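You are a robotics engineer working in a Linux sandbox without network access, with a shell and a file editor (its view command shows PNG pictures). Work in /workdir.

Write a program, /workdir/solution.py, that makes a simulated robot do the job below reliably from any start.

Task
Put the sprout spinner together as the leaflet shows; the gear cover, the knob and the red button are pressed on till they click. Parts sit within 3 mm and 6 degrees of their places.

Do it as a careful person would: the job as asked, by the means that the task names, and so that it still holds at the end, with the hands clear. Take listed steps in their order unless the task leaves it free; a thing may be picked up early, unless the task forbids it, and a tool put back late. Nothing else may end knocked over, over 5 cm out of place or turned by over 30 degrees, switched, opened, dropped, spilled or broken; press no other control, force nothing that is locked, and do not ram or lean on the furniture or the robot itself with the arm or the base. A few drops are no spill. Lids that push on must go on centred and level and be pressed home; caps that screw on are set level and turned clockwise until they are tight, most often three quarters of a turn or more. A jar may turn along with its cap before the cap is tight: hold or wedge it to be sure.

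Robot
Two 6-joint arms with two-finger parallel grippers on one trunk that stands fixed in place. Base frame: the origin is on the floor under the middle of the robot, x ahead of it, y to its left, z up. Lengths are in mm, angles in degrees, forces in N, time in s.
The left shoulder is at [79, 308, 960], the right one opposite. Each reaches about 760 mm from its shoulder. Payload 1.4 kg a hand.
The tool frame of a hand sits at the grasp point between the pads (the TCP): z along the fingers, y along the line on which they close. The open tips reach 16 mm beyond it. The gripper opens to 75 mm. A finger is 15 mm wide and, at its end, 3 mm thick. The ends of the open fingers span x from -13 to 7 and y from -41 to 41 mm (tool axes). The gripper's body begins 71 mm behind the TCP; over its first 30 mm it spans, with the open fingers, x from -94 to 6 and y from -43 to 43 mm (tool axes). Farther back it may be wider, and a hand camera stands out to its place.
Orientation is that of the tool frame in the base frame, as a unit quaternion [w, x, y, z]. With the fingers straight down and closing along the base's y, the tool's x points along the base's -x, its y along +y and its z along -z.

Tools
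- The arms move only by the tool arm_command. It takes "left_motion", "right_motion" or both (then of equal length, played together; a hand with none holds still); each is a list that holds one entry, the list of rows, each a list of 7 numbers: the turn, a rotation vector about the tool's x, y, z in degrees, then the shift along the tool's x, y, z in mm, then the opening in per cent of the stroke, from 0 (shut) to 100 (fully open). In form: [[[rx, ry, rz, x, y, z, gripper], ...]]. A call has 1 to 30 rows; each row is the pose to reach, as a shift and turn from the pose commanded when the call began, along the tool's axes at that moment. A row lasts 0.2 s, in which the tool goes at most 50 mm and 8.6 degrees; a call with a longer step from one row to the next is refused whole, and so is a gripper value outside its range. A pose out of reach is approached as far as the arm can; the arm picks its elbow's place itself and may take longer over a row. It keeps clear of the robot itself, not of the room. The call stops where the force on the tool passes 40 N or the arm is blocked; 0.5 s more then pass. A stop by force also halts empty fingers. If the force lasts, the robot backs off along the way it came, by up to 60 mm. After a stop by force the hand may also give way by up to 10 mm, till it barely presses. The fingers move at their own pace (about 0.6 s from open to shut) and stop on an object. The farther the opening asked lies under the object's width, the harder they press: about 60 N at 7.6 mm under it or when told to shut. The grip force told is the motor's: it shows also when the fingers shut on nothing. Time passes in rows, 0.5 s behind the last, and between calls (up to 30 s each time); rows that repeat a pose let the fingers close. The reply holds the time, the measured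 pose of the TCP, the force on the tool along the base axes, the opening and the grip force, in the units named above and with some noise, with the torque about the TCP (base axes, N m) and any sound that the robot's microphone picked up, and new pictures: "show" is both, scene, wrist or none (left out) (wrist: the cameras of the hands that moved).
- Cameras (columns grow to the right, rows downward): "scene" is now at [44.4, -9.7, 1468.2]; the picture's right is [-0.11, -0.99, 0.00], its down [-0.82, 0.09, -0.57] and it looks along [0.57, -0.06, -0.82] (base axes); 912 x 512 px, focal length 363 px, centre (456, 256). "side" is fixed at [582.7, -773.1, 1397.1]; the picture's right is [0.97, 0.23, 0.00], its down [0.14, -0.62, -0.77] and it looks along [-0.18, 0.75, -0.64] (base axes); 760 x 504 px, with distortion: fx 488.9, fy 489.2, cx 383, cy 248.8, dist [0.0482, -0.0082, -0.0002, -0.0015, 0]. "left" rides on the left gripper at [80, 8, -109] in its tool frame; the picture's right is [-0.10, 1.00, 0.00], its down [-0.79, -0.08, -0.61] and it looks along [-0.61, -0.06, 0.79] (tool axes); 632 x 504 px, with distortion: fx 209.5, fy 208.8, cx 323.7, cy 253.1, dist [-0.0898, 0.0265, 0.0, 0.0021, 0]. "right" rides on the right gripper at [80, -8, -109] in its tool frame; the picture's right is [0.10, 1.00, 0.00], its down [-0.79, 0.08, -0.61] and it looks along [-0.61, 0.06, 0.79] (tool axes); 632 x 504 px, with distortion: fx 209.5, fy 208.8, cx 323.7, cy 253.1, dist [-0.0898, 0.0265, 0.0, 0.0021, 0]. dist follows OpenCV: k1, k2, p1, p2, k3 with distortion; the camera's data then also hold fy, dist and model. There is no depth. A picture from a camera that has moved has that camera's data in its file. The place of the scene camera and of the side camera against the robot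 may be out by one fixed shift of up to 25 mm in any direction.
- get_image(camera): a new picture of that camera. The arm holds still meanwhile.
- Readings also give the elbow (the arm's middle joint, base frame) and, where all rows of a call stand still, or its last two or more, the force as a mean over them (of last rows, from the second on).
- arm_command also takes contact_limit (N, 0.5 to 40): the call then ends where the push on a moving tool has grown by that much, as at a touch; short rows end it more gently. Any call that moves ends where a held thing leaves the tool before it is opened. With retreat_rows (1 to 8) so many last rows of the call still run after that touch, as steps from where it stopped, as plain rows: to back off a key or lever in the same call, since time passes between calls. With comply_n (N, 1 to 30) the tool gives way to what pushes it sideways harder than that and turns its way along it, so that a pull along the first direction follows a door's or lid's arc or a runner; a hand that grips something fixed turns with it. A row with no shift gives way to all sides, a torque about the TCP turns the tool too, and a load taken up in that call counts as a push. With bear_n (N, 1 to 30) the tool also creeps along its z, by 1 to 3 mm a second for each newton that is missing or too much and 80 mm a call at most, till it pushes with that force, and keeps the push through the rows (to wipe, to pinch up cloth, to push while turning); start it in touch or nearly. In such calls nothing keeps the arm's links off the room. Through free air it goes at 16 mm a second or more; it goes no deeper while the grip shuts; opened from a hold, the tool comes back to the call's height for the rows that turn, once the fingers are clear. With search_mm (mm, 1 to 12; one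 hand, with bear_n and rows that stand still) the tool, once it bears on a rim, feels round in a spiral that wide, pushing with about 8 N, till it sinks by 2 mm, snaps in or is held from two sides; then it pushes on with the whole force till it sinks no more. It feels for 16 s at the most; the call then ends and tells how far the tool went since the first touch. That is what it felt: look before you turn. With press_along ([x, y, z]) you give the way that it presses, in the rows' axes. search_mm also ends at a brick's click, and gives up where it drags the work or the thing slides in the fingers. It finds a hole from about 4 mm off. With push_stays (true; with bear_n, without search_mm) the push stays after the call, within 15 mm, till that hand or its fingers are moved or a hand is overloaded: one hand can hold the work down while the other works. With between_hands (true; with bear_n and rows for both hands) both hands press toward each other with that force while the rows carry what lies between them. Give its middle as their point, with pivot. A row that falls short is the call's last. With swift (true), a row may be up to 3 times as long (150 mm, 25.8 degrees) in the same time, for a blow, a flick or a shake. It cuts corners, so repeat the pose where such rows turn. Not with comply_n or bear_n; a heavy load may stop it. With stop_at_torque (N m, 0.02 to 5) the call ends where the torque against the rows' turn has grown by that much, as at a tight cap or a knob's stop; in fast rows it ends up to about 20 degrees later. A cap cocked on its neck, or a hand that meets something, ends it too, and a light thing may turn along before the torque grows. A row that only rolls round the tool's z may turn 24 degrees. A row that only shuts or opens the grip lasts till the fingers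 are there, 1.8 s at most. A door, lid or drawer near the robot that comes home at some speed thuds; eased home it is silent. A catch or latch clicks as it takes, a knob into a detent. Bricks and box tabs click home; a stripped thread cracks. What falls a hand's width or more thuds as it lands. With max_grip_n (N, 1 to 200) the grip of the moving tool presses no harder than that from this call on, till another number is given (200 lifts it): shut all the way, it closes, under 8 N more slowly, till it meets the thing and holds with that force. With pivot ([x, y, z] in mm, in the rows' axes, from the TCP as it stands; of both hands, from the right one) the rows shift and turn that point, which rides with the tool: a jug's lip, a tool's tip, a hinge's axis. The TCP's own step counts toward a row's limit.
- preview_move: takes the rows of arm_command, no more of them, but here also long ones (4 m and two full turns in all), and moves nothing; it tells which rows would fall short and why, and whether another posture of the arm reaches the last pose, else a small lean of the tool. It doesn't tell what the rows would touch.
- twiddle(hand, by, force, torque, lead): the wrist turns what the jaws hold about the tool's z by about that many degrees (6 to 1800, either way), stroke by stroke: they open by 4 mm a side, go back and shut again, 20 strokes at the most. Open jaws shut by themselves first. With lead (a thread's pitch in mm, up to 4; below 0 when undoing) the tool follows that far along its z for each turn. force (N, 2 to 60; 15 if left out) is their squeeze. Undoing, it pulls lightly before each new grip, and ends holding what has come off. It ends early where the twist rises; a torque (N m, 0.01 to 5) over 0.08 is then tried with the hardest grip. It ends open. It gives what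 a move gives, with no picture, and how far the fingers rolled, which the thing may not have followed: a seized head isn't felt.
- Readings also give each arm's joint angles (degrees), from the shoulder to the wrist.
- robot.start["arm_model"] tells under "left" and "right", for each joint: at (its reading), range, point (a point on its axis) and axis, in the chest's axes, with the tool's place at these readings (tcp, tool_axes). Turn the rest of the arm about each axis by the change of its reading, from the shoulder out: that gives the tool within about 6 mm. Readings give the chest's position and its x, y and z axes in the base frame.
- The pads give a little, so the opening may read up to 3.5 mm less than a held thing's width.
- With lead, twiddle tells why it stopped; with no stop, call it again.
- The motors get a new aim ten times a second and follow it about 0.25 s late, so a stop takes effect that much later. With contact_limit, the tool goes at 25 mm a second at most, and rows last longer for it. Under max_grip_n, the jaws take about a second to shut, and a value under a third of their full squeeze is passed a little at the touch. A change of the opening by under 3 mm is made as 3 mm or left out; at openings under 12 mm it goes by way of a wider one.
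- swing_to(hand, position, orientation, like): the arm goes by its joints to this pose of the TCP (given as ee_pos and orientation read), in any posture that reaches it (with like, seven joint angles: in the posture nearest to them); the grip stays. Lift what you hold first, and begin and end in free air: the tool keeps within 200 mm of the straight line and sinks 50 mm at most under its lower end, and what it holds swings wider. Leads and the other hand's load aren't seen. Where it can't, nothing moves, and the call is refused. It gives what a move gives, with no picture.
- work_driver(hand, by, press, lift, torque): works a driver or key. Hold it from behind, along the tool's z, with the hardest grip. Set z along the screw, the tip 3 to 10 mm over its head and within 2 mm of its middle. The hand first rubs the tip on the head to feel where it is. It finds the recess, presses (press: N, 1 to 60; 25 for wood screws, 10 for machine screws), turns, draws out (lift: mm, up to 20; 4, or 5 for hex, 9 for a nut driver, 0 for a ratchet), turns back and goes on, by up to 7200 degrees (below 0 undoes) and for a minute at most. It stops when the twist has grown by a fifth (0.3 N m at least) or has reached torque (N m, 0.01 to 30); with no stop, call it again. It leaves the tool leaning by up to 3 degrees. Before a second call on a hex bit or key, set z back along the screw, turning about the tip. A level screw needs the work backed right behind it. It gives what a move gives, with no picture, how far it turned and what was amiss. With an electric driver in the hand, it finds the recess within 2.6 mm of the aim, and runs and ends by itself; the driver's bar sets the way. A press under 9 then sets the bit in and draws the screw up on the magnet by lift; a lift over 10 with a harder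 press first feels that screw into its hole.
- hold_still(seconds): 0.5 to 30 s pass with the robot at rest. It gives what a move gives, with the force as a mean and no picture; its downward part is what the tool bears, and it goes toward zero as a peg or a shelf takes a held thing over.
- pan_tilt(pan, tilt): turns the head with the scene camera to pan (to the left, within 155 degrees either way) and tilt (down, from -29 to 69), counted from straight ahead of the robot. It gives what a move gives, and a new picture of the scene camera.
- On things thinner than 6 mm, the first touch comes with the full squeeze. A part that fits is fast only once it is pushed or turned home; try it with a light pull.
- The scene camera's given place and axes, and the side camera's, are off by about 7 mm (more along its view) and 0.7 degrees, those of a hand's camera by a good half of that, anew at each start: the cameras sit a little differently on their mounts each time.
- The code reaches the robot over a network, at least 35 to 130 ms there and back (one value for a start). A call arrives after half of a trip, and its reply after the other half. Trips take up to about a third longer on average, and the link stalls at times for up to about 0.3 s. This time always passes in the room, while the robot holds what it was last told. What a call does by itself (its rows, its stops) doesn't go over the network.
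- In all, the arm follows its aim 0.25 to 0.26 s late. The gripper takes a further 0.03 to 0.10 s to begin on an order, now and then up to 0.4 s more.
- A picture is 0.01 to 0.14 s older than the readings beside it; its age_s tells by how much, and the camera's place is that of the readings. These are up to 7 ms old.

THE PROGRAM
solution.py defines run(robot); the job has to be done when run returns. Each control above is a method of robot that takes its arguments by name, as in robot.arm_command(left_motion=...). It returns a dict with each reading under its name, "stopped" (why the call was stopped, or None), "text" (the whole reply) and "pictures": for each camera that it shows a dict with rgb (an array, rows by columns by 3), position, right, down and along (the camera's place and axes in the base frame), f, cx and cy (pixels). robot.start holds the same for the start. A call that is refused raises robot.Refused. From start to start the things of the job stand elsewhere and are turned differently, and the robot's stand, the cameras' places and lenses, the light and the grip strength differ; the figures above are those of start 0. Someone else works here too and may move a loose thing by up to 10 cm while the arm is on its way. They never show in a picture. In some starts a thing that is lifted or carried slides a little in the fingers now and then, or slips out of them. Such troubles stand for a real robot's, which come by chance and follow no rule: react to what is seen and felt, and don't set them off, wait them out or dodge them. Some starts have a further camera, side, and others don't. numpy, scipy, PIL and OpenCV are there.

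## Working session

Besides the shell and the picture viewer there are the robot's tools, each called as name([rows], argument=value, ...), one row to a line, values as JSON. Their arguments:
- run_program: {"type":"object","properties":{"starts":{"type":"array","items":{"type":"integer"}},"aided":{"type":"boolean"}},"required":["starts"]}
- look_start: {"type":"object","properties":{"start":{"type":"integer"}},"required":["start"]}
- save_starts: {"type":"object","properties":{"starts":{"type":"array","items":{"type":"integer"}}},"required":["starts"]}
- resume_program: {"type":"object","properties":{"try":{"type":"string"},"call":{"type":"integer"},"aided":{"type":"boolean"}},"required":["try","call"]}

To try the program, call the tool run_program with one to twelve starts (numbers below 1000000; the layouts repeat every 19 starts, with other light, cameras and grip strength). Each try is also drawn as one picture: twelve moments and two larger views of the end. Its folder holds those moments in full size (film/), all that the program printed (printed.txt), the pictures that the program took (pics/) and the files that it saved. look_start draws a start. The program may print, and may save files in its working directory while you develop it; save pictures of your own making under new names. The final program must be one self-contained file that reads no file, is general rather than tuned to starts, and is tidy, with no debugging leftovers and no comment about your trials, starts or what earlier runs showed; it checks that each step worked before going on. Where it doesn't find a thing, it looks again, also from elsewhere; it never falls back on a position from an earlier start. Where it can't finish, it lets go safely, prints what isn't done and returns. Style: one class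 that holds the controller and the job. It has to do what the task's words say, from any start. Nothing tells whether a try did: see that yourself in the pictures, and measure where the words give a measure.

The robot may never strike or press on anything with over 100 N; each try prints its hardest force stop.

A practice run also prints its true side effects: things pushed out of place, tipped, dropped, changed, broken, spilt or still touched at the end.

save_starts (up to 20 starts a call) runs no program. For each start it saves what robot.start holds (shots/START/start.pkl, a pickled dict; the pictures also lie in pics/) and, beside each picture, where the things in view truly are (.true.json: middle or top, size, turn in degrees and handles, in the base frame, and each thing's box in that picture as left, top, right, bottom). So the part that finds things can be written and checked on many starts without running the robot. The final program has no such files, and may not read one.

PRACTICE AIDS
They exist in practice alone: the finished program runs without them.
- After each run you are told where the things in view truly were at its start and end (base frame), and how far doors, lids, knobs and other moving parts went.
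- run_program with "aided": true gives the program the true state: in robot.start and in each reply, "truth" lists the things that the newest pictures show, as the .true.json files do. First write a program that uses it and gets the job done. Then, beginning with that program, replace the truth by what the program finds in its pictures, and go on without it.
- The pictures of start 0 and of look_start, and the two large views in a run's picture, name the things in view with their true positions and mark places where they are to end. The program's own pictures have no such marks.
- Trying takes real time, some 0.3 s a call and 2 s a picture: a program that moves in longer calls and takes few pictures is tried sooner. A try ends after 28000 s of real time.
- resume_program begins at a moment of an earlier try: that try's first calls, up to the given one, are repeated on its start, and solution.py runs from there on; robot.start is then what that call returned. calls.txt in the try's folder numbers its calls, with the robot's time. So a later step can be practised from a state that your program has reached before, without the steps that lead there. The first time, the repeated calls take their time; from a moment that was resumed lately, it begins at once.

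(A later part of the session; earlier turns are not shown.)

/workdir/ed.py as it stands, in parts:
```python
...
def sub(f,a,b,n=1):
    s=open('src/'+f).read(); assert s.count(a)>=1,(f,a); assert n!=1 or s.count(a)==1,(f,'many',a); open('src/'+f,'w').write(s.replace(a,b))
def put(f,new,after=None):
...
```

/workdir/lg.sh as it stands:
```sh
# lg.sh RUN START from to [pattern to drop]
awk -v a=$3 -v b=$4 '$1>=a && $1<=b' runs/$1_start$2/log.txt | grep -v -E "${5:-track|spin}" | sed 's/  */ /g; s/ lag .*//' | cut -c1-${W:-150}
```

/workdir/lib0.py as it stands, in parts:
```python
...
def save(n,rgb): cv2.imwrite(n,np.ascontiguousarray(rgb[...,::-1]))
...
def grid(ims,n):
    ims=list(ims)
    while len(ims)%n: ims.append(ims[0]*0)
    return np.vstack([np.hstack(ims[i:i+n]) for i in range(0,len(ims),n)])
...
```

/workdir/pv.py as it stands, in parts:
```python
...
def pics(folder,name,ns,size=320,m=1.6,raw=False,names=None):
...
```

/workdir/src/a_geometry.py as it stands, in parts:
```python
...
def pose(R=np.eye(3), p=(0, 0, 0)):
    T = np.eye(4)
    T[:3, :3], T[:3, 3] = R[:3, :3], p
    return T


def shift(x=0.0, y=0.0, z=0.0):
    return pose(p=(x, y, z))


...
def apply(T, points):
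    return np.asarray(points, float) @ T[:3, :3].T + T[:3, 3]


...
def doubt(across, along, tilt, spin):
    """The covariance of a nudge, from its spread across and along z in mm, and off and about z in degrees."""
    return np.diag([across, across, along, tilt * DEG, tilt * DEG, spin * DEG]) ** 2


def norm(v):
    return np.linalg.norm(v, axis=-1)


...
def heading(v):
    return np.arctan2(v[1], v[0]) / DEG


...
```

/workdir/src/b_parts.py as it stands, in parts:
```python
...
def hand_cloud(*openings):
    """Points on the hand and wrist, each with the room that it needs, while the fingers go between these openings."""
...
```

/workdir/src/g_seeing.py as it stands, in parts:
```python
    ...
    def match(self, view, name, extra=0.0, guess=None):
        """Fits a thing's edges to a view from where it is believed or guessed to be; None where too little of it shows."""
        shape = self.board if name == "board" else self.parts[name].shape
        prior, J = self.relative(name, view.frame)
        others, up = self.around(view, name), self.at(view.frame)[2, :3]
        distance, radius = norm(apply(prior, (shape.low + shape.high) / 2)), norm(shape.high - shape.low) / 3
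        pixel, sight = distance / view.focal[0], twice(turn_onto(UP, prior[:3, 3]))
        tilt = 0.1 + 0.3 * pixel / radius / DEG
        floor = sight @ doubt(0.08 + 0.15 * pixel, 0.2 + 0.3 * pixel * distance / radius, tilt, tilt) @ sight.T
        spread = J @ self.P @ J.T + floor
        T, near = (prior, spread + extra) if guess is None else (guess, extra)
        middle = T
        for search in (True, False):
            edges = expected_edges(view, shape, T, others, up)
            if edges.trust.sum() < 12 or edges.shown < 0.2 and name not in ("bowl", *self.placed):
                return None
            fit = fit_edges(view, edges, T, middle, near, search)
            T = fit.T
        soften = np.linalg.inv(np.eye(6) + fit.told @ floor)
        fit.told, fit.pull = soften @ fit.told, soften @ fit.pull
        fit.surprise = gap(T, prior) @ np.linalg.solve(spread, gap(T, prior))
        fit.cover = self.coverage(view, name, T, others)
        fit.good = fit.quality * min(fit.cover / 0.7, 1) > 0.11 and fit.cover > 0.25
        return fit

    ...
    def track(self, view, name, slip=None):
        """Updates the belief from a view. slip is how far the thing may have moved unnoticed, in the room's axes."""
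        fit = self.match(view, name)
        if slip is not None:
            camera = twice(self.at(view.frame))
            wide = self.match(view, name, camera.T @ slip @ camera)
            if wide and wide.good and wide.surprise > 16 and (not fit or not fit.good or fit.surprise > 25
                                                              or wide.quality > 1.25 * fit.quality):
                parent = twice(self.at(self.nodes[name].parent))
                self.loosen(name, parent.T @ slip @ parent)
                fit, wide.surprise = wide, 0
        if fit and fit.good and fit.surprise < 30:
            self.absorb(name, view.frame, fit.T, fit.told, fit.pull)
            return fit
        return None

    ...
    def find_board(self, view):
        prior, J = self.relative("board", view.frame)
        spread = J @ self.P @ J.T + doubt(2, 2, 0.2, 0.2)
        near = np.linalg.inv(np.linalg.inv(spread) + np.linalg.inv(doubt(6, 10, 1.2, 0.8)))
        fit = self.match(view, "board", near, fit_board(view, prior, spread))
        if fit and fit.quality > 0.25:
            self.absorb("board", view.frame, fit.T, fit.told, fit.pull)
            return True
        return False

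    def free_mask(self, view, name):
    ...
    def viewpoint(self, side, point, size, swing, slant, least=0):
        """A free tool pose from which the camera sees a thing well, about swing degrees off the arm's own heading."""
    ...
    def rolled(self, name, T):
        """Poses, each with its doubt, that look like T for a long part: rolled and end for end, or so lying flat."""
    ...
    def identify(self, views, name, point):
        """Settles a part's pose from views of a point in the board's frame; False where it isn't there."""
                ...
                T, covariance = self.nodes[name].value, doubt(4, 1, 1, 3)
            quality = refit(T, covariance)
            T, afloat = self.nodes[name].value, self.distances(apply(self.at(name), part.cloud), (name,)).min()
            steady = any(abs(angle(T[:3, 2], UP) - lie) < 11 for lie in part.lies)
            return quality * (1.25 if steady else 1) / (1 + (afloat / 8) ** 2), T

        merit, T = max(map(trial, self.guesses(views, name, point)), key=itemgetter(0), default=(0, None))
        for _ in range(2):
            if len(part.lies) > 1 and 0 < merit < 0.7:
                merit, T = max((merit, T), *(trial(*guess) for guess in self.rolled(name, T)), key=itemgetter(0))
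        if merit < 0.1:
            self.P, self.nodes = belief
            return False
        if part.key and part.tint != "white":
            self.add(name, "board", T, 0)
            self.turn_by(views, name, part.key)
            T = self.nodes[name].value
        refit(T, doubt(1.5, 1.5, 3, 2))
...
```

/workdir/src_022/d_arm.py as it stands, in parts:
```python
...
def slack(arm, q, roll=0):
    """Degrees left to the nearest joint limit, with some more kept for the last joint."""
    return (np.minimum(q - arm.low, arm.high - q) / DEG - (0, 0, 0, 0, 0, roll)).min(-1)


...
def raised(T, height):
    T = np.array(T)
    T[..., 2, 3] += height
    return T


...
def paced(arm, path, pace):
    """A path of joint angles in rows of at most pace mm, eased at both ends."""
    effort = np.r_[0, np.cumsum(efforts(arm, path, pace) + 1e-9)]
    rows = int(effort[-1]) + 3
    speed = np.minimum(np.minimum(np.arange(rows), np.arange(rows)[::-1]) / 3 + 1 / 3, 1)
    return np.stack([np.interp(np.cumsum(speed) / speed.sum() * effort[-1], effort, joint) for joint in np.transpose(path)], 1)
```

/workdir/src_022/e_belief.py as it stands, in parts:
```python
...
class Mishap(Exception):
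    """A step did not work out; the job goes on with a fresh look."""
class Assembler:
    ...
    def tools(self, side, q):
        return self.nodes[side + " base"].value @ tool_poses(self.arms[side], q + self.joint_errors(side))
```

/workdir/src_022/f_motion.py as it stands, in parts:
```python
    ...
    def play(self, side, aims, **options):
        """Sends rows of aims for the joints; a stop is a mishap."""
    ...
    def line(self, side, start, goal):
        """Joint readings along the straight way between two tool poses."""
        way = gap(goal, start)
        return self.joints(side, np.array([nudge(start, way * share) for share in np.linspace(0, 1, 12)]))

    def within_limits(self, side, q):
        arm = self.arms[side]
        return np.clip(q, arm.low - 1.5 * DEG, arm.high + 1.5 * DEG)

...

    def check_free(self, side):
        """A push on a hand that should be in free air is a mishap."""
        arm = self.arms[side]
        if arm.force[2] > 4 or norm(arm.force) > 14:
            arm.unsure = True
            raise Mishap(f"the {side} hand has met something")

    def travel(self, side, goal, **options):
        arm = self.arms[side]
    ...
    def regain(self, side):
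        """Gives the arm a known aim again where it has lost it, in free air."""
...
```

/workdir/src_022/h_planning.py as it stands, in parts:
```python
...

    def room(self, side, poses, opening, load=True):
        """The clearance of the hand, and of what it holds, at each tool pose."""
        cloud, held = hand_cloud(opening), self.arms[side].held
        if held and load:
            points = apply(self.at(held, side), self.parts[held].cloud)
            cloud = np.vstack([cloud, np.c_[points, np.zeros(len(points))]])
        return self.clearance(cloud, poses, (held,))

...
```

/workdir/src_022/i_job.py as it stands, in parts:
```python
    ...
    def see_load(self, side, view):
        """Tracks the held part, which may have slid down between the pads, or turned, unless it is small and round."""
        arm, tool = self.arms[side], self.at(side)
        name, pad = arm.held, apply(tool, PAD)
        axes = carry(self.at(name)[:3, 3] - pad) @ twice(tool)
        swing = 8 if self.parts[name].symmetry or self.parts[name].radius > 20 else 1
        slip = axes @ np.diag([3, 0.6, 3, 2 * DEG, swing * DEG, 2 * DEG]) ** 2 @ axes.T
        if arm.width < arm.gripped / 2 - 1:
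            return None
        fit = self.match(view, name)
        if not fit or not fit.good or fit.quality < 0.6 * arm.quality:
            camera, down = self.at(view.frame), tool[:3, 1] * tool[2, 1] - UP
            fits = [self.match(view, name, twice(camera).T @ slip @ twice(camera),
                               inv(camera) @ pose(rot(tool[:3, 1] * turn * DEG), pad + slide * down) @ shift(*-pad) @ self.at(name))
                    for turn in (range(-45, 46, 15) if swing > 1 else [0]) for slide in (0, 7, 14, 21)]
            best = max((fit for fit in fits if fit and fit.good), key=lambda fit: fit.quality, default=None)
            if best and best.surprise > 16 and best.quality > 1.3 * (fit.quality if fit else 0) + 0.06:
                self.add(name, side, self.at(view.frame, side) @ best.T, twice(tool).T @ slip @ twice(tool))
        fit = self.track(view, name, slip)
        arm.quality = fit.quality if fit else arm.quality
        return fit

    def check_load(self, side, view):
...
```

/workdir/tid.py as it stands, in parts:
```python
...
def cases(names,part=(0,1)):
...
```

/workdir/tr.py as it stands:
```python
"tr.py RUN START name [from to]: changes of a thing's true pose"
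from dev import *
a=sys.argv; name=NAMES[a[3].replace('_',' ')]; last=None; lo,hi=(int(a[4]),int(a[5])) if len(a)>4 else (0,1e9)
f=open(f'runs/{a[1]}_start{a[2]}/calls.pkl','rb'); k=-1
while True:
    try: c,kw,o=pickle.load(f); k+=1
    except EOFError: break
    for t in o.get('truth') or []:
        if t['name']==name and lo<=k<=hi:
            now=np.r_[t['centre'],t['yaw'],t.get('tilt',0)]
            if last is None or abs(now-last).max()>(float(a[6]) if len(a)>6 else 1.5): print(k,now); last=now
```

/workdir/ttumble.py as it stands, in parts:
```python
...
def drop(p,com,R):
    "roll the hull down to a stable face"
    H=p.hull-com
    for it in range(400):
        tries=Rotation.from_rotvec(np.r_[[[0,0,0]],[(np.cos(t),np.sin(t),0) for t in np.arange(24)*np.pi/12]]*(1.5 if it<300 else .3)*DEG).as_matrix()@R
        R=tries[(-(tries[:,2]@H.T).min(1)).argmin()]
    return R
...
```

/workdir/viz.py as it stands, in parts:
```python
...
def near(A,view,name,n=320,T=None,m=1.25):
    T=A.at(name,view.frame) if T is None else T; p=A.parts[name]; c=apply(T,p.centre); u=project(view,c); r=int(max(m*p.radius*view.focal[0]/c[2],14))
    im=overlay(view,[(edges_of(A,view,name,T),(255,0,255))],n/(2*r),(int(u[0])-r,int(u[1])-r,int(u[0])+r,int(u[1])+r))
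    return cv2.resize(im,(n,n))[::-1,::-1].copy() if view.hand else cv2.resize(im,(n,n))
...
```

```bash
cd /workdir && W=170 bash lg.sh 022 70 372 379 'TRUE|board|bowl|large gear|crank|knob|cover|lid'; python tr.py 022 70 button 370 385 2;  W=170 bash lg.sh 022 63 393 401 'TRUE|board|bowl|large gear|crank|knob|cover|lid'; python tr.py 022 63 button 390 410 2; W=170 bash lg.sh 022 60 199 222 'TRUE|board|bowl|load|glide|lid|small'; python tr.py 022 60 large_gear 0 222 2
```

```text
372 settle 3 miss 0.30 dz -0.9
373 track left button OK q0.54 c0.98 s0 d[ 0. -0.1 0.9 0.1 -0. 0. ] | q0.53 c0.98 s0 d[ 0. -0. 1.1 -0.1 0. 0. ]
373 load button True [-0.5 -0. -0.5 -0.2 0. 0.3] w 18.8 (0.0 -0.2 10.6 y-0.1 t0.1)
378 track left button NO - | -
378 load button False [-0.5 -0. -0.5 -0.2 0. 0.3] w 18.8 (3.8 0.5 0.0 y0.2 t1.0)
378 >>> the button is not in the hand as it should be
378 LYING button left cost 3.7 pitch 41/40 yaw -15/-62 w 20.0 to (466.0 179.2 757.8 y-76.7 t0.0) 0.3s
379 track left button OK q0.67 c0.90 s0 d[-0. -0.1 0.8 -0. -0. 0.1] | q0.68 c0.90 s0 d[-0. -0.2 1. 0. 0. 0.2]
379 load button True [-0.5 -0. -0.4 -0.2 0.1 0.4] w 18.8 
370 [441.  22. 856.  59.   0.]
374 [442.  23. 850.  59.   0.]
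375 [443.  23. 845.  59.   0.]
379 [461. 176. 794.  14.   1.]
380 [463. 178. 777.  13.   1.]
381 [462. 178. 770.  13.   1.]
382 [463. 178. 764.  13.   1.]
394 settle 6 miss 0.38 dz 0.8
395 track left button OK q0.72 c0.98 s0 d[-0. -0.2 1.1 0.1 -0.1 0.4] | q0.77 c0.99 s1 d[-0.1 -0.4 2.6 0.4 -0. 0.4]
395 load button True [-0.3 -0.1 -0.9 -0. 0.4 0.1] w 19.0 (-0.0 0.1 12.2 y44.9 t0.1)
400 track left button NO - | -
400 load button False [-0.2 -0.1 -0.9 -0. 0.4 0.1] w 19.0 (3.4 0.3 0.0 y45.1 t1.1)
400 >>> the button is not in the hand as it should be
400 LYING button left cost 3.3 pitch 41/40 yaw -2/-66 w 20.0 to (419.3 161.6 756.0 y-36.1 t0.0) 0.2s
390 [399.   0. 856.  34.   0.]
396 [401.   0. 850.  34.   1.]
397 [401.   0. 845.  34.   1.]
401 [412. 162. 797. -29.   1.]
402 [411. 162. 791. -29.   1.]
403 [413. 164. 774. -29.   0.]
404 [413. 164. 767. -29.   0.]
405 [414. 164. 764. -29.   0.]
200 track right gear cover NO -
201 track right gear cover NO -
201 spin large gear [ 0 -2 2 4] [0.24 0.23 0.22 0.22] (405.0 -433.9 741.0 y6.7 t12.5)
201 IDENT large gear 0.12 (405.0 -433.9 741.3 y6.5 t13.6) 1.0s
202 track right gear cover NO -
202 track right large gear OK q0.15 c0.98 s3 d[-0.2 0.1 -1.5 0.1 -0.4 0.2]
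203 track right gear cover NO -
203 track right large gear OK q0.19 c0.98 s9 d[ 2. 0.8 0.4 -0. 0.2 -0.2]
203 square large gear [ 32.73 49.09 -49.09 -65.45] [0.09 0.09 0.09 0.08] (405.0 -434.0 742.0 y38.6 t13.6)
203 PLAN large gear right cost 0.2 pitch 14/10 yaw 10/76 w 14.0 to (437.2 -46.0 842.1 y106.3 t0.1) 0.8s
203 TAKE large gear
204 track right gear cover NO -
204 track right large gear OK q0.36 c0.99 s2 d[-0.5 1.1 0.9 -0.1 0.2 -0.1] | q0.37 c0.99 s3 d[-0.6 1. 1.2 0.1 -0.4 0.1]
206 settle 2 miss 0.75 dz -0.3
207 track right large gear OK q0.36 c1.00 s2 d[-1.2 -0.3 -0.3 0. -0.2 0.2]
209 descend left 2.1
210 grip 0 w 15.7 f 57.7
210 track right large gear OK q0.40 c0.99 s12 d[ 2.6 -0.1 0.4 -0.3 1. 4. ]
211 track right large gear OK q0.43 c0.99 s16 d[-1.3 0.2 -0.8 0.4 -0.1 -0.5] | q0.37 c0.99 s166 d[ -1.5 0.3 1. -14.1 -3.6 -1.3]
211 INSERT large gear
212 track right gear cover NO -
212 track right large gear OK q0.39 c0.98 s6 d[-0.6 0.1 -0.4 0.2 0.2 -0. ] | q0.34 c0.97 s241 d[ -0.7 0.7 0.5 -14.8 -2.7 -0.5]
218 settle 6 miss 0.68 dz 2.2
219 track right gear cover NO -
219 track right large gear OK q0.40 c0.98 s5 d[-0.5 0.1 0. 0. 0.1 -0.2] | q0.29 c0.97 s228 d[-0.8 -1.9 2.6 -9.6 -1.8 -2.1]
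220 settle 1 miss 0.20 dz -0.4
221 track right gear cover NO -
221 track right large gear OK q0.39 c0.99 s3 d[-0.3 -0. -0.3 0. 0.3 0.2] | q0.38 c0.98 s159 d[ -0.6 0.9 -0.3 -10.4 -0.7 -0.2]
0 [ 421. -431.  755.  -74.    0.]
211 [ 415. -427.  768.  -75.    9.]
212 [455. -50. 883.  -8.   4.]
213 [451. -46. 864.  -7.   4.]
214 [453. -43. 869.  -7.   5.]
215 [451. -44. 863.  -7.   4.]
217 [453. -44. 871.  -8.   5.]
220 [452. -46. 866.  -8.   4.]
222 [452. -46. 863.  -8.   4.]
```

```bash
cd /workdir && W=170 bash lg.sh 022 70 374 378 'TRUE|board|bowl|large gear|crank|knob|cover|lid' | head -5; python - <<'E'
from pv import *
ims=pics('runs/022_start70','button',[373,378],300,2.6)+pics('runs/022_start70','button',[378],300,2.6,True)+pics('runs/022_start63','button',[400],300,2.6)+pics('runs/022_start63','button',[400],300,2.6,True)
ims+=pics('runs/022_start60','large gear',[200,201,204,207,212],300,1.6)
save('v/a.png',grid(ims,5))
E
grep -n '"button"' src/b_parts.py; grep -n "glide\|press" runs/022_start70/log.txt | awk -F: '$2>=374 && $2<=378' | head; sed -n '/^374 /,/^378 /p' runs/022_start70/log.txt | cut -c1-120 | head
```

```text
378 track left button NO - | -
378 load button False [-0.5 -0. -0.5 -0.2 0. 0.3] w 18.8 (3.8 0.5 0.0 y0.2 t1.0)
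378 >>> the button is not in the hand as it should be
378 LYING button left cost 3.7 pitch 41/40 yaw -15/-62 w 20.0 to (466.0 179.2 757.8 y-76.7 t0.0) 0.3s
95:        "button": make_part(
118:    "button": seat("lid", (-46.7, 0, 4), 7.2, 3.2, click=True),
851:374    glide -7.4 went -5.1 over 2.4 F [-0.9  1.4  1.3] (1.8 -0.3 5.6 y0.2 t0.5)
852:375    glide -5.0 went -4.9 over 2.5 F [ 0.9 -0.6  0.6] (2.1 0.2 0.7 y0.2 t0.5)
853:376    glide -5.0 went -0.8 over 6.7 F [-0.4  0.5  2.8] (3.5 -0.1 -0.1 y0.2 t0.7)
854:377    glide -3.0 went -0.2 over 9.5 F [-0.5  0.4  3.2] (4.0 -0.0 -0.3 y0.3 t1.0)
374    glide -7.4 went -5.1 over 2.4 F [-0.9  1.4  1.3] (1.8 -0.3 5.6 y0.2 t0.5)
375    glide -5.0 went -4.9 over 2.5 F [ 0.9 -0.6  0.6] (2.1 0.2 0.7 y0.2 t0.5)
376    glide -5.0 went -0.8 over 6.7 F [-0.4  0.5  2.8] (3.5 -0.1 -0.1 y0.2 t0.7)
377    glide -3.0 went -0.2 over 9.5 F [-0.5  0.4  3.2] (4.0 -0.0 -0.3 y0.3 t1.0)
378      track left board OK q0.55 c1.00 s2 d[ 0.1 -0.8 -0.4  0.1  0.1 -0. ]
```

View /workdir/v/a.png

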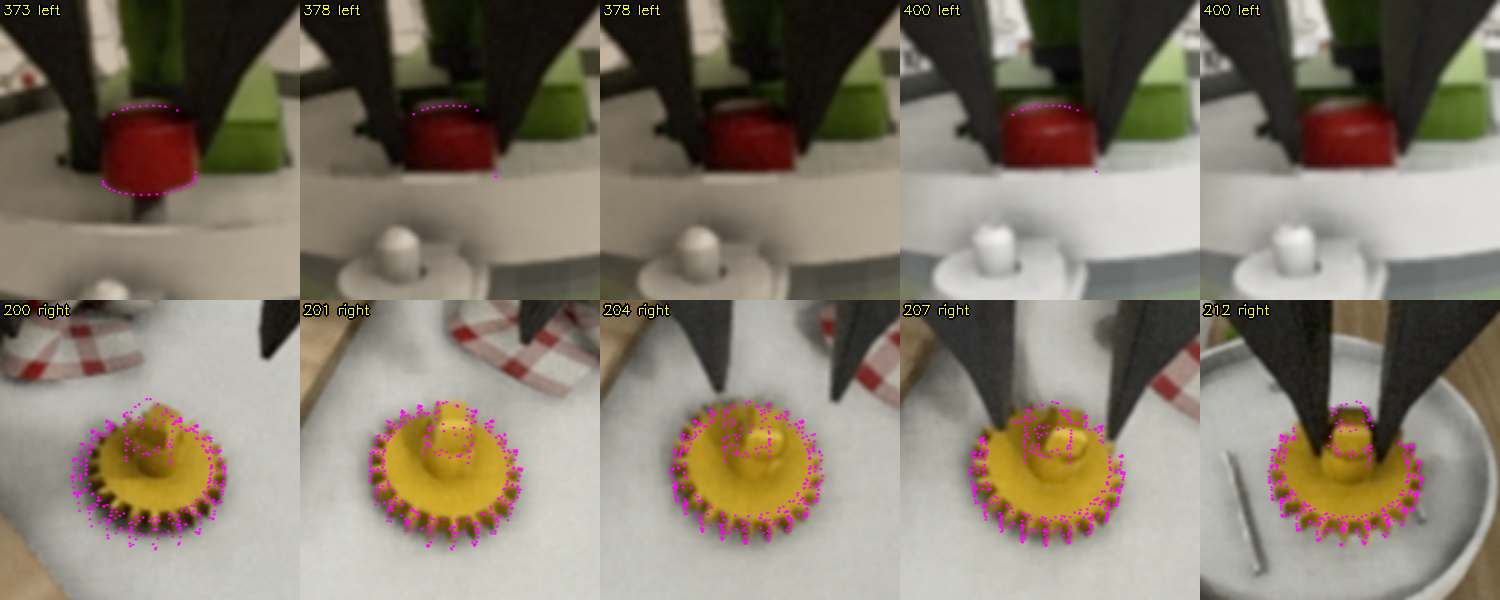

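```bash
cd /workdir && python - <<'E'
from ed import *
drop('g_seeing.py','rolled')
put('g_seeing.py','''
    def lookalikes(self, name, T):
        """Poses near T, each with its doubt: lying flat on the board or table, and for a long part rolled or end for end."""
        part = self.parts[name]
        middle = apply(T, part.centre)
        for roll, end in product(range(0, 360, 45), (0, 180)) if len(part.lies) > 1 else ():
            yield pose(T[:3, :3] @ rot([roll * DEG, 0, 0]) @ rz(end), middle) @ shift(*-part.centre), doubt(2.5, 2.5, 5, 5)
        for roll, end in product({sign * lie for sign in (-1, 1) for lie in part.lies}, (0, 180)):
            flat = pose(rz(heading(T[:, 0]) + end) @ rot([roll * DEG, 0, 0]), middle) @ shift(*-part.centre)
            level = -BOARD[2] * (abs(middle[:2]) > BOARD[:2]).any()
            yield raised(flat, level - apply(flat, part.hull)[:, 2].min()), doubt(5, 1, 2.5, 6)
''',after='guesses')
sub('g_seeing.py','self.rolled(name, T)','self.lookalikes(name, T)')
sub('g_seeing.py','if len(part.lies) > 1 and 0 < merit < 0.7:','if part.tint != "white" and 0 < merit < 0.7:')
sub('i_job.py','''        fit = self.match(view, name)
        if not fit or not fit.good or fit.quality < 0.6 * arm.quality:''','''        fit = self.match(view, name)
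        if not fit and abs(arm.width - arm.gripped) < 1:
            return True
        if not fit or not fit.good or fit.quality < 0.6 * arm.quality:''')
sub('i_job.py','''        """Tracks the held part, which may have slid down between the pads, or turned, unless it is small and round."""''',
'''        """Tracks the held part, which may have slid or turned between the pads; where it is hidden, the grip has to tell."""''')
sub('i_job.py','''            return None
        fit = self.match(view, name)''','''            return False
        fit = self.match(view, name)''')
sub('i_job.py','''        arm.quality = fit.quality if fit else arm.quality
        return fit
''','''        arm.quality = fit.quality if fit else arm.quality
        return fit is not None
''')
E
grep -n "\.opening" src/*.py; grep -n "self.room(" src/*.py; grep -n "def see_load" -A6 dev.py; grep -n "def travel\|def route\|def room" dev.py tsim.py ttumble.py; python tid.py small_gear,large_gear > a.out & python tid.py plate,gear_cover > b.out; wait; cat a.out b.out
```

```text
src/e_belief.py:36:            arm.lag, arm.held, arm.opening, arm.unsure, arm.tried = np.zeros(6), None, 75.0, False, {}
src/f_motion.py:34:            rows = [[*rotvec(T) / DEG, *T[:3, 3], arm.opening / 0.75]
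src/f_motion.py:63:        arm.opening = opening
src/f_motion.py:74:            room = self.room(side, self.tools(side, np.vstack([over, *bent])), max(arm.width, arm.opening)).min()
src/i_job.py:12:            self.arms[side].opening = 75
src/i_job.py:49:        self.arms[side].opening = 75
src/i_job.py:158:        arm.opening = hold["opening"]
src/f_motion.py:74:            room = self.room(side, self.tools(side, np.vstack([over, *bent])), max(arm.width, arm.opening)).min()
src/f_motion.py:174:        room = self.room(side, turned @ self.at(side), arm.width, load=False)
src/g_seeing.py:146:        for T in poses[self.room(side, poses, 75) > 12]:
src/g_seeing.py:150:        return poses[self.room(side, poses, 75).argmax()]
src/i_job.py:190:        if slack(arm, self.joints(side, tool)) < -1.4 or self.room(side, tool[None], arm.width, load=False)[0] < -3:
112:    def see_load(s,side,v):
113-        r=super().see_load(side,v)
114-        s.log('   load',s.arms[side].held,bool(r),(gap(s.at(s.arms[side].held,side),inv(s.hold['tool']))*D6).round(1),'w',s.arms[side].width,s.rel(side).split(' sd')[0] if norm(s.at(side)[:2,3]-s.at('bowl')[:2,3])<90 else ''); return r
115-    def work_in(s,side,a):
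116-        s.dump('work',side=side); n=s.robot.n; s.used=[]; name=s.arms[side].held; r=super().work_in(side,a); s.log('WORK',name,a,r,s.robot.n-n,'h %.1f'%s.height(name)); return r
117-    def check_seated(s,side,name):
118-        r=super().check_seated(side,name); s.log('SEATED',name,bool(r),ps(inv(SEATS[name].T)@s.at(name,SEATS[name].on)),'bowl',ps(s.at('bowl')))
019_start25 183 small gear ok m 0.25 d 5 tilt 0/0 dyaw 0
019_start25 209 small gear ok m 0.29 d 5 tilt 0/0 dyaw 0
019_start25 233 small gear ok m 0.23 d 4 tilt 0/0 dyaw 0
019_start25 259 small gear ok m 0.28 d 5 tilt 0/0 dyaw 0
019_start25 283 small gear ok m 0.30 d 5 tilt 0/0 dyaw 0
021_start40 155 small gear ok m 0.30 d 6 tilt 0/0 dyaw 0
115 found; merit pct [0.32 0.48 0.53] 163s
019_start37 229 gear cover BAD m 0.44 d 51 tilt 0/0 dyaw 0
019_start38 327 gear cover BAD m 0.34 d 39 tilt 0/0 dyaw 0
019_start38 330 gear cover BAD m 0.33 d 24 tilt 0/0 dyaw 0
019_start38 390 gear cover BAD m 0.42 d 23 tilt 0/0 dyaw 0
185 found; merit pct [0.57 0.71 0.78] 151s
```

```bash
cd /workdir && cat > t51.py <<'E'
from tid import *
want={('019_start37',229),('019_start38',327),('019_start38',390)}; ims=[]
import glob as G; og=G.glob; G.glob=lambda p:[f for f in og(p) if any(w[0] in f for w in want)]
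for tag,sn,vs,A,t in cases(['gear cover']):
    if (tag,sn['n']) not in want: continue
    A.identify(vs,'gear cover',sn['place']); print(tag,t['centre'],t['yaw'],ps(A.at('gear cover')),apply(A.at('board'),sn['place']).round())
    for v in vs: ims.append(near(A,v,'gear cover',280,m=2.2))
save('v/a.png',np.hstack(ims))
E
python t51.py | cut -c1-200
```

```text
019_start37 [449.0, 191.0, 763.0] 15.0 (406.5 219.3 758.6 y17.1 t0.1) [369. 256. 767.]
019_start38 [549.0, 173.0, 763.0] -39.0 (520.3 199.9 756.1 y-35.5 t0.1) [466. 199. 758.]
019_start38 [433.0, 178.0, 763.0] -71.0 (452.7 189.1 755.4 y-54.4 t0.0) [469. 192. 772.]
```

View /workdir/v/a.png

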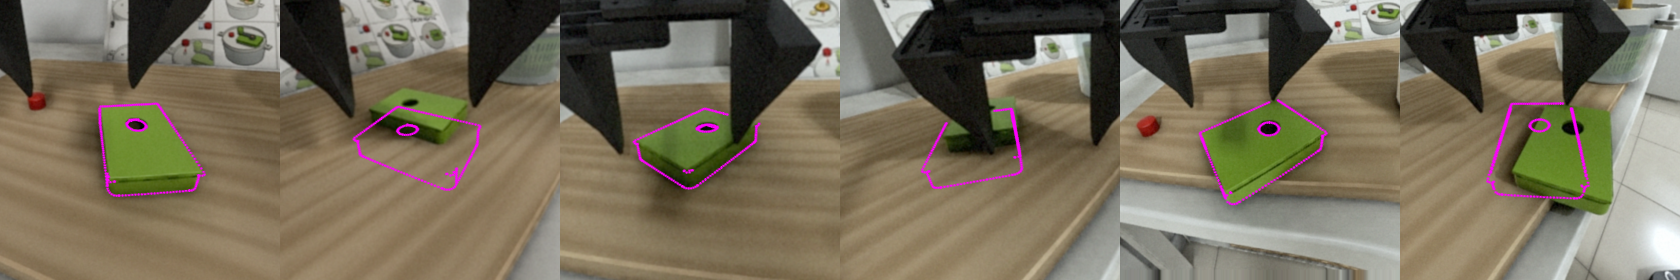

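```bash
cd /workdir && python - <<'E'
from ed import *
put('f_motion.py','''
    def route(self, side, goal, *openings):
        """Three legs of joint readings that lead up, over whatever stands in the way, and down to the goal."""
        arm, best = self.arms[side], None
        start = self.tools(side, arm.aim - arm.lag)
        for height in min(start[2, 3], goal[2, 3]) + np.arange(0, 300, 15):
            up, down = (self.within_limits(side, self.line(side, T, raised(T, max(height - T[2, 3], 0)))) for T in (start, goal))
            over = np.linspace(up[-1], down[-1], 30)
            bent = [leg[1:][slack(arm, leg[1:]) < -1.4] for leg in (up, down)]
            room = self.room(side, self.tools(side, np.vstack([over, *bent])), *openings).min()
            if best is None or room > best[0] + 1:
                best = room, (up, over, down[::-1])
            if room > 13:
                break
        if best[0] < 3:
            raise Mishap(f"no free way for the {side} hand")
        return best[1]
''')
put('f_motion.py','''
    def check_free(self, side):
        """A push on a hand that should be in free air is a mishap, which may have shifted the bowl."""
        arm = self.arms[side]
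        if arm.force[2] > 4 or norm(arm.force) > 14:
            arm.unsure, self.stack_lost = True, bool(self.placed)
            raise Mishap(f"the {side} hand has met something")
''')
put('f_motion.py','''
    def travel(self, side, goal, opening=None, **options):
        """Takes the tool to a pose. The fingers go to a new opening only once they are up and clear of things."""
        arm = self.arms[side]
        self.regain(side)
        legs = self.route(side, goal, arm.width, opening or arm.width)
        up, over, down = (paced(arm, self.within_limits(side, leg + arm.lag), pace)[:None if np.ptp(leg, axis=0).max() > 1e-4 else 0]
                          for leg, pace in zip(legs, (15, 25 if arm.held else 35, 15)))
        if opening and opening != arm.opening:
            if len(up):
                self.play(side, up)
            arm.opening, up = opening, up[:0]
        rows = np.vstack([arm.aim, up, over, down])
        self.play(side, np.vstack([rows, rows[-1], rows[-1]]), **options)
        self.check_free(side)
        if norm(self.tools(side, arm.aim - arm.lag)[:3, 3] - self.at(side)[:3, 3]) > 10:
            arm.lag = arm.aim - arm.q
        arm.unsure = abs(arm.aim - arm.q).max() > 3.5 * DEG
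        self.regain(side)
''')
sub('f_motion.py','''        up, over, down = (paced(arm, self.within_limits(side, leg + arm.lag), pace)[:None if np.ptp(leg, axis=0).max() > 1e-4 else 0]
                          for leg, pace in zip(legs, (15, 25 if arm.held else 35, 15)))
''','''        up, over, down = (paced(arm, self.within_limits(side, leg + arm.lag), pace) if abs(leg[-1] - leg[0]).max() > 1e-4
                          else leg[:0] for leg, pace in zip(legs, (15, 25 if arm.held else 35, 15)))
''')
sub('h_planning.py','def room(self, side, poses, opening, load=True):','def room(self, side, poses, *openings, load=True):')
sub('h_planning.py','cloud, held = hand_cloud(opening), self.arms[side].held','cloud, held = hand_cloud(*openings), self.arms[side].held')
sub('i_job.py','''        self.arms[side].opening = 75
        self.travel(side, self.viewpoint(side, *where), show="wrist")''','''        self.travel(side, self.viewpoint(side, *where), 75, show="wrist")''')
sub('i_job.py','''        arm.opening = hold["opening"]
        self.travel(side, raised(self.at(name) @ hold["tool"], 26), show="wrist")''','''        self.travel(side, raised(self.at(name) @ hold["tool"], 26), hold["opening"], show="wrist")''')
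E
sed -n '76,213p' src/h_planning.py; bash smoke.sh | head -1
```

```text
    def best_pair(self, side, name, holds, goals, costs):
        """The cheapest of these grips with one of these poses of the part to end in, or None."""
        goals = np.broadcast_to(goals, (len(holds), np.shape(costs)[-1], 4, 4))
        total, best = holds["cost"][:, None] + costs, None
        i, j = np.nonzero(np.isfinite(total))
        ends = goals[i, j] @ holds["tool"][i]
        total = total[i, j] + self.reach_cost(side, ends)
        order = np.argsort(total)[:min(np.isfinite(total).sum(), 3000)]
        for first in range(0, len(order), 60):
            some = order[first:first + 60]
            if best and total[some[0]] > best.cost:
                break
            for width in set(holds["width"][i[some]]):
                alike = some[holds["width"][i[some]] == width]
                cost = total[alike] + self.room_cost(ends[alike], name, width + 8, width)
                k = alike[cost.argmin()]
                if cost.min() < (best.cost if best else np.inf):
                    best = Record(cost=cost.min(), side=side, hold=holds[i[k]], goal=goals[i[k], j[k]])
        return best

    def plan(self, name, goals, firm=True):
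        """The cheapest way to take a part as it lies and set it at one of the goals, (pose in the room, cost)."""
        poses, costs = map(np.array, zip(*goals))
        takes = {side: self.takes(side, name) for side in SIDES}
        return cheapest(self.best_pair(side, name, holds[holds["firm"] >= firm], poses, costs) for side, holds in takes.items())

    def seats(self, name):
        """The poses in the room at which a part sits right, each with a cost for differing from the leaflet."""
        place = SEATS[name]
        T = self.at(place.on) @ place.T
        if name == "plate":
            spins = [(spin, 4.0 * (spin % 90 > 0)) for spin in range(0, 360, 15)]
        elif name == "lid":
            spins = [(spin, 7 * (1 - np.cos((heading(T[:, 0]) + spin + 20) * DEG))) for spin in (0, 180)]
        elif name == "small gear":
            T[:2, 3] = self.at("plate")[:2, 3]
            spins = [(heading(self.at("plate", "lid")[:, 0]) + spin, 0.0) for spin in range(0, 360, 90)]
        elif name == "large gear":
            meshing = LARGE_PITCH * (np.arange(22) - heading(self.at("small gear", "lid")[:, 0]) / SMALL_PITCH)
            spins = [(spin, (wrap(spin, 90) / 4) ** 2) for spin in meshing]
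        elif name == "crank":
            off = 180 - heading(self.at("large gear", "lid")[:, 0])
            spins = [(spin, (abs(wrap(off - spin)) - abs(wrap(off, 90))) / 3) for spin in range(0, 360, 90)]
        else:
            spins = [(spin, 0.0) for spin in range(0, 360, 360 if self.parts[name].symmetry else 15)]
        return [(T @ pose(rz(spin)), cost) for spin, cost in spins]

    def cover_cost(self, bowls):
        """How hard it is to set the gear cover, which has the fewest grips, on bowls at these poses."""
        tools = SEATS["lid"].T @ SEATS["gear cover"].T @ self.holds("gear cover")["tool"]
        sides = [self.side_for(self.at("gear cover")[:3, 3])] if "gear cover" in self.known else SIDES
        costs = [[self.reach_cost(side, bowls[..., None, :, :] @ pose(rz(spin)) @ tools).min(-1) for side in sides] for spin in (0, 180)]
        return np.minimum(np.min(costs, 1).max(0), 30)

    def boxed_in(self, name, bowl):
        """Whether a part would be hard to take once the spinner stands at this pose of its bowl."""
        node = self.nodes["bowl"]
        was, node.value = node.value, inv(self.at("board")) @ raised(bowl, 25)
        easiest = min(self.takes(side, name)["cost"].min(initial=np.inf) for side in SIDES)
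        node.value = was
        return easiest > 4

    def free_spots(self, name, border, without=()):
        """Places on the board, in the room's frame, and the margin that a part has at each however it is turned."""
        x, y = np.meshgrid(np.arange(border - BOARD[0], BOARD[0] - border, 12), np.arange(border - BOARD[1], BOARD[1] - border, 12))
        spots, part = apply(self.at("board"), np.c_[x.ravel(), y.ravel(), 0 * x.ravel()]), self.parts[name]
        radius = 68 if name == "bowl" else norm(part.cloud[:, :2] - part.centre[:2]).max()
        room = norm(spots - apply(self.at("board"), RING.at)) - 14
        for other in self.known - {name, *without}:
            cloud = apply(self.at(other), self.parts[other].cloud[::3])
            room = np.minimum(room, norm(spots[:, None, :2] - cloud[:, :2]).min(1))
        return spots, room - radius

    def spare_spots(self, name, avoid=None):
        """Some places where a part can be left for a while, with costs for being far, narrow or close to the bowl's place."""
        part, chosen = self.parts[name], []
        spots, margin = self.free_spots(name, 60 if part.radius > 60 else 40)
        cost = norm((spots - self.at(name)[:3, 3])[:, :2]) / 250 + np.interp(margin, (-100, 4, 8, 18, 50), (900, 30, 3, 1, 0))
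        cost += np.maximum(self.arm_distances(spots).min(0) - 440, 0) / 60
        for place in [self.at("bowl")[:3, 3]] * ("bowl" in self.known - {name}) + [avoid] * (avoid is not None):
            cost += np.interp(norm((spots - place)[:, :2]) - part.radius, (0, 85, 110, 160), (900, 30, 1.5, 0))
        for k in np.argsort(cost):
            if not chosen or cost[k] < 25 and norm(spots[chosen] - spots[k]).min() > 40 + 4 * cost[k]:
                chosen.append(k)
        return spots[chosen[:30]], cost[chosen[:30]]

    def arm_distances(self, spots):
        return np.array([norm(spots[..., :2] - arm.links[0][:2, 3]) for arm in self.arms.values()])

    def onward_costs(self, side, name, starts, goals):
        """The cost of a hand taking a part from each of these poses to one of the goals."""
        holds, least = self.holds(name)[self.holds(name)["firm"]], np.full(len(starts), np.inf)
        poses, costs = map(np.array, zip(*goals[:None if self.parts[name].symmetry else 1]))
        ends = poses @ holds["tool"][:, None]
        total = holds["cost"][:, None] + costs + self.reach_cost(side, ends)
        i, j = np.unravel_index(np.argsort(total, axis=None)[:min(np.isfinite(total).sum(), 400)], total.shape)
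        total = total[i, j] + self.room_cost(ends[i, j], name, holds["width"].max() + 8)
        tools = starts[:, None] @ holds["tool"][i]
        total = total + self.reach_cost(side, tools)
        for k in np.argsort(total, 1)[:, :6].T:
            some = np.nonzero(total[np.arange(len(k)), k] < least)[0]
            cost = total[some, k[some]] + self.room_cost(tools[some, k[some]], name, holds["opening"].max())
            least[some] = np.minimum(least[some], cost)
        return least

    def plan_detour(self, name, goals, avoid=None):
        """A place and turn on the board for a part, from which one of the goals can be reached."""
        part, (spots, costs) = self.parts[name], self.spare_spots(name, avoid)
        spins = range(0, 360 if part.symmetry else 15, 15)
        mids = np.array([pose(rz(spin), spot) @ shift(*-part.centre[:2]) for spot in spots for spin in spins])
        costs = np.repeat(costs, len(spins))
        if goals:
            costs += np.minimum(*(self.onward_costs(side, name, mids, goals) for side in SIDES))
        if not part.symmetry:
            mids, costs = (mids[:, None] @ turns(2, np.arange(0, 360, 30) * DEG)).reshape(-1, 4, 4), np.repeat(costs, 12)
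        good = np.argsort(costs)[:300]
        return (self.plan(name, list(zip(mids[good], costs[good])), firm=False)
                or cheapest(self.plan_lying(side, name, self.takes(side, name), avoid) for side in SIDES))

    def plan_lying(self, side, name, holds, avoid=None):
        """The cheapest way to leave a part on the board from one of these grips, as nearly upright as the hand can turn it."""
        part, (spots, cost) = self.parts[name], self.spare_spots(name, avoid)
        spot, best = spots[(abs(norm(spots[:, :2] - self.arms[side].links[0][:2, 3]) - 400) / 90 + cost).argmin()], None
        radial = heading(spot - self.arms[side].links[0][:3, 3])
        tools = np.array([aimed(spot, radial + yaw, pitch, roll) for yaw in range(-90, 91, 45)
                          for pitch in range(-60, 61, 5) for roll in range(-45, 46, 15)])
        for some in np.array_split(holds[np.argsort(holds["cost"])[:400]], 4):
            goals = tools @ np.linalg.inv(some["tool"])[:, None]
            tilt = np.arccos(np.clip(goals[..., 2, 2], -1, 1)) / DEG
            for T in (goals[i, j] for i, j in np.argwhere(tilt < 8)):
                T[:3, :3] = turn_onto(T[:3, 2], UP) @ T[:3, :3]
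            goals[..., :3, 3] = spot - goals[..., :3, :3] @ part.centre
            goals[..., 2, 3] = spot[2] - np.min([goals[..., 2, :3] @ corner for corner in part.hull], 0)
            useful = tilt < max(angle(self.at(name)[:3, 2], UP) - 25, 8) + 180 * bool(self.arms[side].held)
            costs = np.where(useful, (tilt > 8) * (6 + tilt), np.inf)
            best = cheapest([best, self.best_pair(side, name, some, goals, costs)])
        return best
ended 15 swing_to
```

```bash
cd /workdir && cat ttumble.py | head -30; (python ttumble.py > a.out 2>&1 &) ; sleep 5; python - <<'E'
from ed import *
sub('h_planning.py','''        spot, best = spots[(abs(norm(spots[:, :2] - self.arms[side].links[0][:2, 3]) - 400) / 90 + cost).argmin()], None
''','''        from_edge = apply(inv(self.at("board")), spots)[:, 0] + BOARD[0]
        cost += abs(norm(spots[:, :2] - self.arms[side].links[0][:2, 3]) - 400) / 90 + np.maximum(75 - from_edge, 0) / 12
        spot, best = spots[cost.argmin()], None
''')
E
timeout 500 python ttumble.py > b.out 2>&1; sleep 10; wc -l a.out b.out; cut -c1-150 a.out | tail -14; echo; cut -c1-150 b.out | tail -14
```

```text
"planner on parts lying in their stable poses"
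from tsim import *
COM={'small gear':(0,0,14),'large gear':(0,0,7),'gear cover':(0,0,10),'crank':(20,0,7.5),'knob':(0,0,15),'button':(0,0,8)}
def drop(p,com,R):
    "roll the hull down to a stable face"
    H=p.hull-com
    for it in range(400):
        tries=Rotation.from_rotvec(np.r_[[[0,0,0]],[(np.cos(t),np.sin(t),0) for t in np.arange(24)*np.pi/12]]*(1.5 if it<300 else .3)*DEG).as_matrix()@R
        R=tries[(-(tries[:,2]@H.T).min(1)).argmin()]
    return R
def lay(A,name,R,xy):
    p=A.parts[name]; R=drop(p,np.array(COM[name]),R); T=pose(R,(*xy,0)); T[:2,3]-=(R@p.centre)[:2]; T[2,3]=-(p.hull@R[2]).min(); A.add(name,'board',T,0)
class Fall(Sim):
    def set_down(s,side,goal):
        super().set_down(side,goal); T=s.at(s.cur,'board')
        if s.cur in COM and goal[2,2]<.99: lay(s,s.cur,T[:3,:3],apply(T,s.parts[s.cur].centre)[:2]); s.out[-1]+='/%.0f'%angle(s.at(s.cur)[:3,2],UP)
n=int(sys.argv[1]); dice=np.random.RandomState(n)
A=Fall(n); A.persist(10,A.bring_bowl,[])
for name in SEATS:
    if name in COM:
        keep=copy.deepcopy((A.nodes,A.P)); xy=A.at(name,'board')[:2,3].clip(-BOARD[:2]+30,BOARD[:2]-30); seen=[]
        for k in range(30):
            A.nodes,A.P=copy.deepcopy(keep); lay(A,name,Rotation.random(random_state=dice).as_matrix(),xy); t=round(angle(A.at(name)[:3,2],UP)/10)
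            if t==0 or seen.count(t)>=2 or len(seen)>=6: continue
            seen.append(t); A.out=['%s t%.0f y%.0f'%(name,angle(A.at(name)[:3,2],UP),heading(A.at(name)[:3,2] if t<15 else A.at(name)[:3,0]))]; ok=A.persist(7,A.fit,name); print(n,'OK ' if ok else 'BAD',A.out[0],' '.join(o.split(':')[-1] for o in A.out[1:]),flush=True)
        A.nodes,A.P=keep
    A.persist(7,A.fit,name); A.placed.append(name)
  5 a.out
  5 b.out
 10 total
Traceback (most recent call last):
  File "/workdir/ttumble.py", line 17, in <module>
    n=int(sys.argv[1]); dice=np.random.RandomState(n)
          ~~~~~~~~^^^
IndexError: list index out of range

Traceback (most recent call last):
  File "/workdir/ttumble.py", line 17, in <module>
    n=int(sys.argv[1]); dice=np.random.RandomState(n)
          ~~~~~~~~^^^
IndexError: list index out of range
```

```bash
cd /workdir && (timeout 560 python ttumble.py 17 > a.out 2>&1 & timeout 560 python ttumble.py 4 > b.out 2>&1; wait); cut -c1-130 a.out; echo; cut -c1-130 b.out | grep -c OK; grep -v OK b.out | cut -c1-130
```

```text
17 OK  small gear t88 y-144 r8>t0 r0
17 OK  small gear t180 y122 l97>t85/90 l9
17 OK  small gear t60 y-81 r2
17 OK  small gear t88 y-102 r8>t0 r0
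17 OK  small gear t180 y-93 l97>t85/90 l9
17 OK  small gear t60 y-2 r5
17 OK  large gear t132 y-163 r60>t45/0 r1
17 OK  large gear t132 y-19 r69>t53/0 r1
17 OK  gear cover t178 y-35 l88>t67/0 l1
17 OK  gear cover t178 y-27 l88>t67/0 l1
17 BAD gear cover t90 y-87 !! no way to take the gear cover
17 BAD gear cover t90 y49 !! no way to take the gear cover
17 OK  crank t119 y140 r77>t65/0 r1>t0 r1
17 OK  crank t90 y-5 r59>t45/0 r1
17 BAD crank t90 y-57 !! no way to take the crank
17 OK  crank t167 y13 r90>t73/9 r1>t0 r1
17 OK  crank t119 y-11 r90>t74/90 r49>t35/0 r1>t0 r1
17 OK  crank t167 y48 r96>t85/90 r49>t35/0 r1>t0 r1
17 OK  knob t86 y83 r4
17 OK  knob t133 y-37 r76>t65/86 r10
17 OK  knob t86 y0 r16
17 OK  knob t134 y-53 r60>t45/86 r15
17 OK  knob t180 y41 r89>t75/87 r16
17 OK  button t180 y-129 l96>t85/90 l36>t25/0 l1
17 BAD button t90 y-29 !! no way to take the button
17 BAD button t90 y-60 !! no way to take the button
17 OK  button t180 y133 l96>t85/90 l36>t25/0 l1

26
4 BAD gear cover t90 y-128 !! no way to take the gear cover
4 BAD gear cover t71 y-177 !! no way to take the gear cover
```

```bash
cd /workdir
(python tsim.py 0 1 2 3 4 5 6 7 8 9 > a.out 2>&1 & python tsim.py 10 11 12 13 14 15 16 17 18 > b.out 2>&1; wait); cat a.out b.out | cut -c1-60 | awk '{print $1,$2}' | tr '\n' ';'; grep -c '!!' a.out b.out
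```

```text
0 bowl:r1>t0;1 small;2 gear;3 gear;4 small;5 gear;6 gear;7 gear;8 gear;9 gear;10 bowl:l1>t0;11 gear;12 gear;13 gear;14 bowl:l0>t0;15 gear;16 gear;17 gear;18 bowl:l0>t0;a.out:0
b.out:0
```

```bash
cd /workdir && sed -n '1,12p' src/a_geometry.py; cat src/e_belief.py | sed -n '1,50p'; python build.py; python -m pyflakes final.py 2>&1 | head; grep -n "#" final.py | grep -v "# ------" | cut -c1-150; grep -n "^class \|print(" final.py
```

```text
"""Puts the sprout spinner together in the order of its leaflet."""
from itertools import product
from operator import itemgetter
from types import SimpleNamespace as Record

import cv2
import numpy as np
from scipy.ndimage import grey_erosion
from scipy.optimize import minimize
from scipy.spatial import ConvexHull
from scipy.spatial.transform import Rotation
from scipy.special import expit


# ---------------------------------------------------------------- the job

SIDES = {"left": 1, "right": -1}
STIFFNESS = np.array([80.0, 80, 80, 10, 10, 10]) * 1000
PLAY = np.array([0.15, 0.1, 0.1, 0.12, 0.12, 0.12]) * DEG
PLAY_SPAN = np.array([2.5, 15, 15, 15, 8, 8]) * DEG
VIEWS = ("last view", "older view", "oldest view")


def cheapest(plans):
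    return min(filter(None, plans), key=lambda plan: plan.cost, default=None)


class Mishap(Exception):
    """A step did not work out; the job goes on with a fresh look."""


class Assembler:
    """Keeps track of arms, cameras and parts in one Kalman filter, and builds the spinner with it."""

    def __init__(self, robot):
        self.robot, self.reply, self.parts = robot, robot.start, make_parts()
        self.clicked, self.stack_lost = set(), False
        self.board = make_shape([box(-BOARD[0], BOARD[0], -BOARD[1], BOARD[1], -BOARD[2], 0)], WOOD, 2.0)
        self.ring, self.ring_field = make_shape([RING], WOOD, 0.5), make_field([RING], 1.5)
        self.glass = make_shape([lathe([(0, 0), (64, 0), (75, 76), (0, 76)])], WHITE, 2.0)
        self.fingers = {sign: finger_shape(sign) for sign in (-1, 1)}
        self.palm = make_shape([box(-95, 10, -45, 45, -200, -60)], BLACK, 2.5)
        self.nodes, self.known, self.placed, self.white, self.views, self.arms = {}, set(), [], {}, [], {}
        self.P = np.zeros((6 * 23, 6 * 23))
        for side in SIDES:
            arm = self.arms[side] = make_arm(robot.start["arm_model"][side], robot.start["chest position"])
            arm.q = arm.aim = solve_arm(arm, self.told_pose(side))
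            arm.lag, arm.held, arm.opening, arm.unsure, arm.tried = np.zeros(6), None, 75.0, False, {}
            arm.width = robot.start[side + "_gripper_width"]
            self.add(side + " base", None, np.eye(4), np.zeros((6, 6)))
            lever = carry(-arm.links[0][:3, 3])
            self.loosen(side + " base", lever @ np.diag([9, 4, 3, 0.3 * DEG, 0.7 * DEG, 0.3 * DEG]) ** 2 @ lever.T)
            self.add(side + " offsets", None, np.zeros(6), np.diag([0.8, 0.8, 0.8, 3, 3, 3]) ** 2 * DEG ** 2)
            self.add(side + " play", None, np.zeros(6), np.diag(PLAY ** 2))
            mount = inv(self.told_pose(side)) @ make_view(robot.start["pictures"][side]).told
            self.add(side + " camera", side, mount, twice(mount) @ doubt(2.5, 7, 0.45, 0.45) @ twice(mount).T)
        self.add("scene camera", None, make_view(robot.start["pictures"]["scene"]).told, doubt(16, 16, 0.8, 0.8))

    # ------------------------------------------------------------ the filter: a tree of frames with their errors

    def add(self, name, parent, value, covariance):
        """Starts a frame (or six joint angles) anew, with an error of its own."""
2046 lines; longest 137
python3.13: No module named pyflakes
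818:class Mishap(Exception):
822:class Assembler:
1837:                print(mishap)
1846:                print(mishap)
2036:            print(f"not done: the {name} is not on its seat")
```

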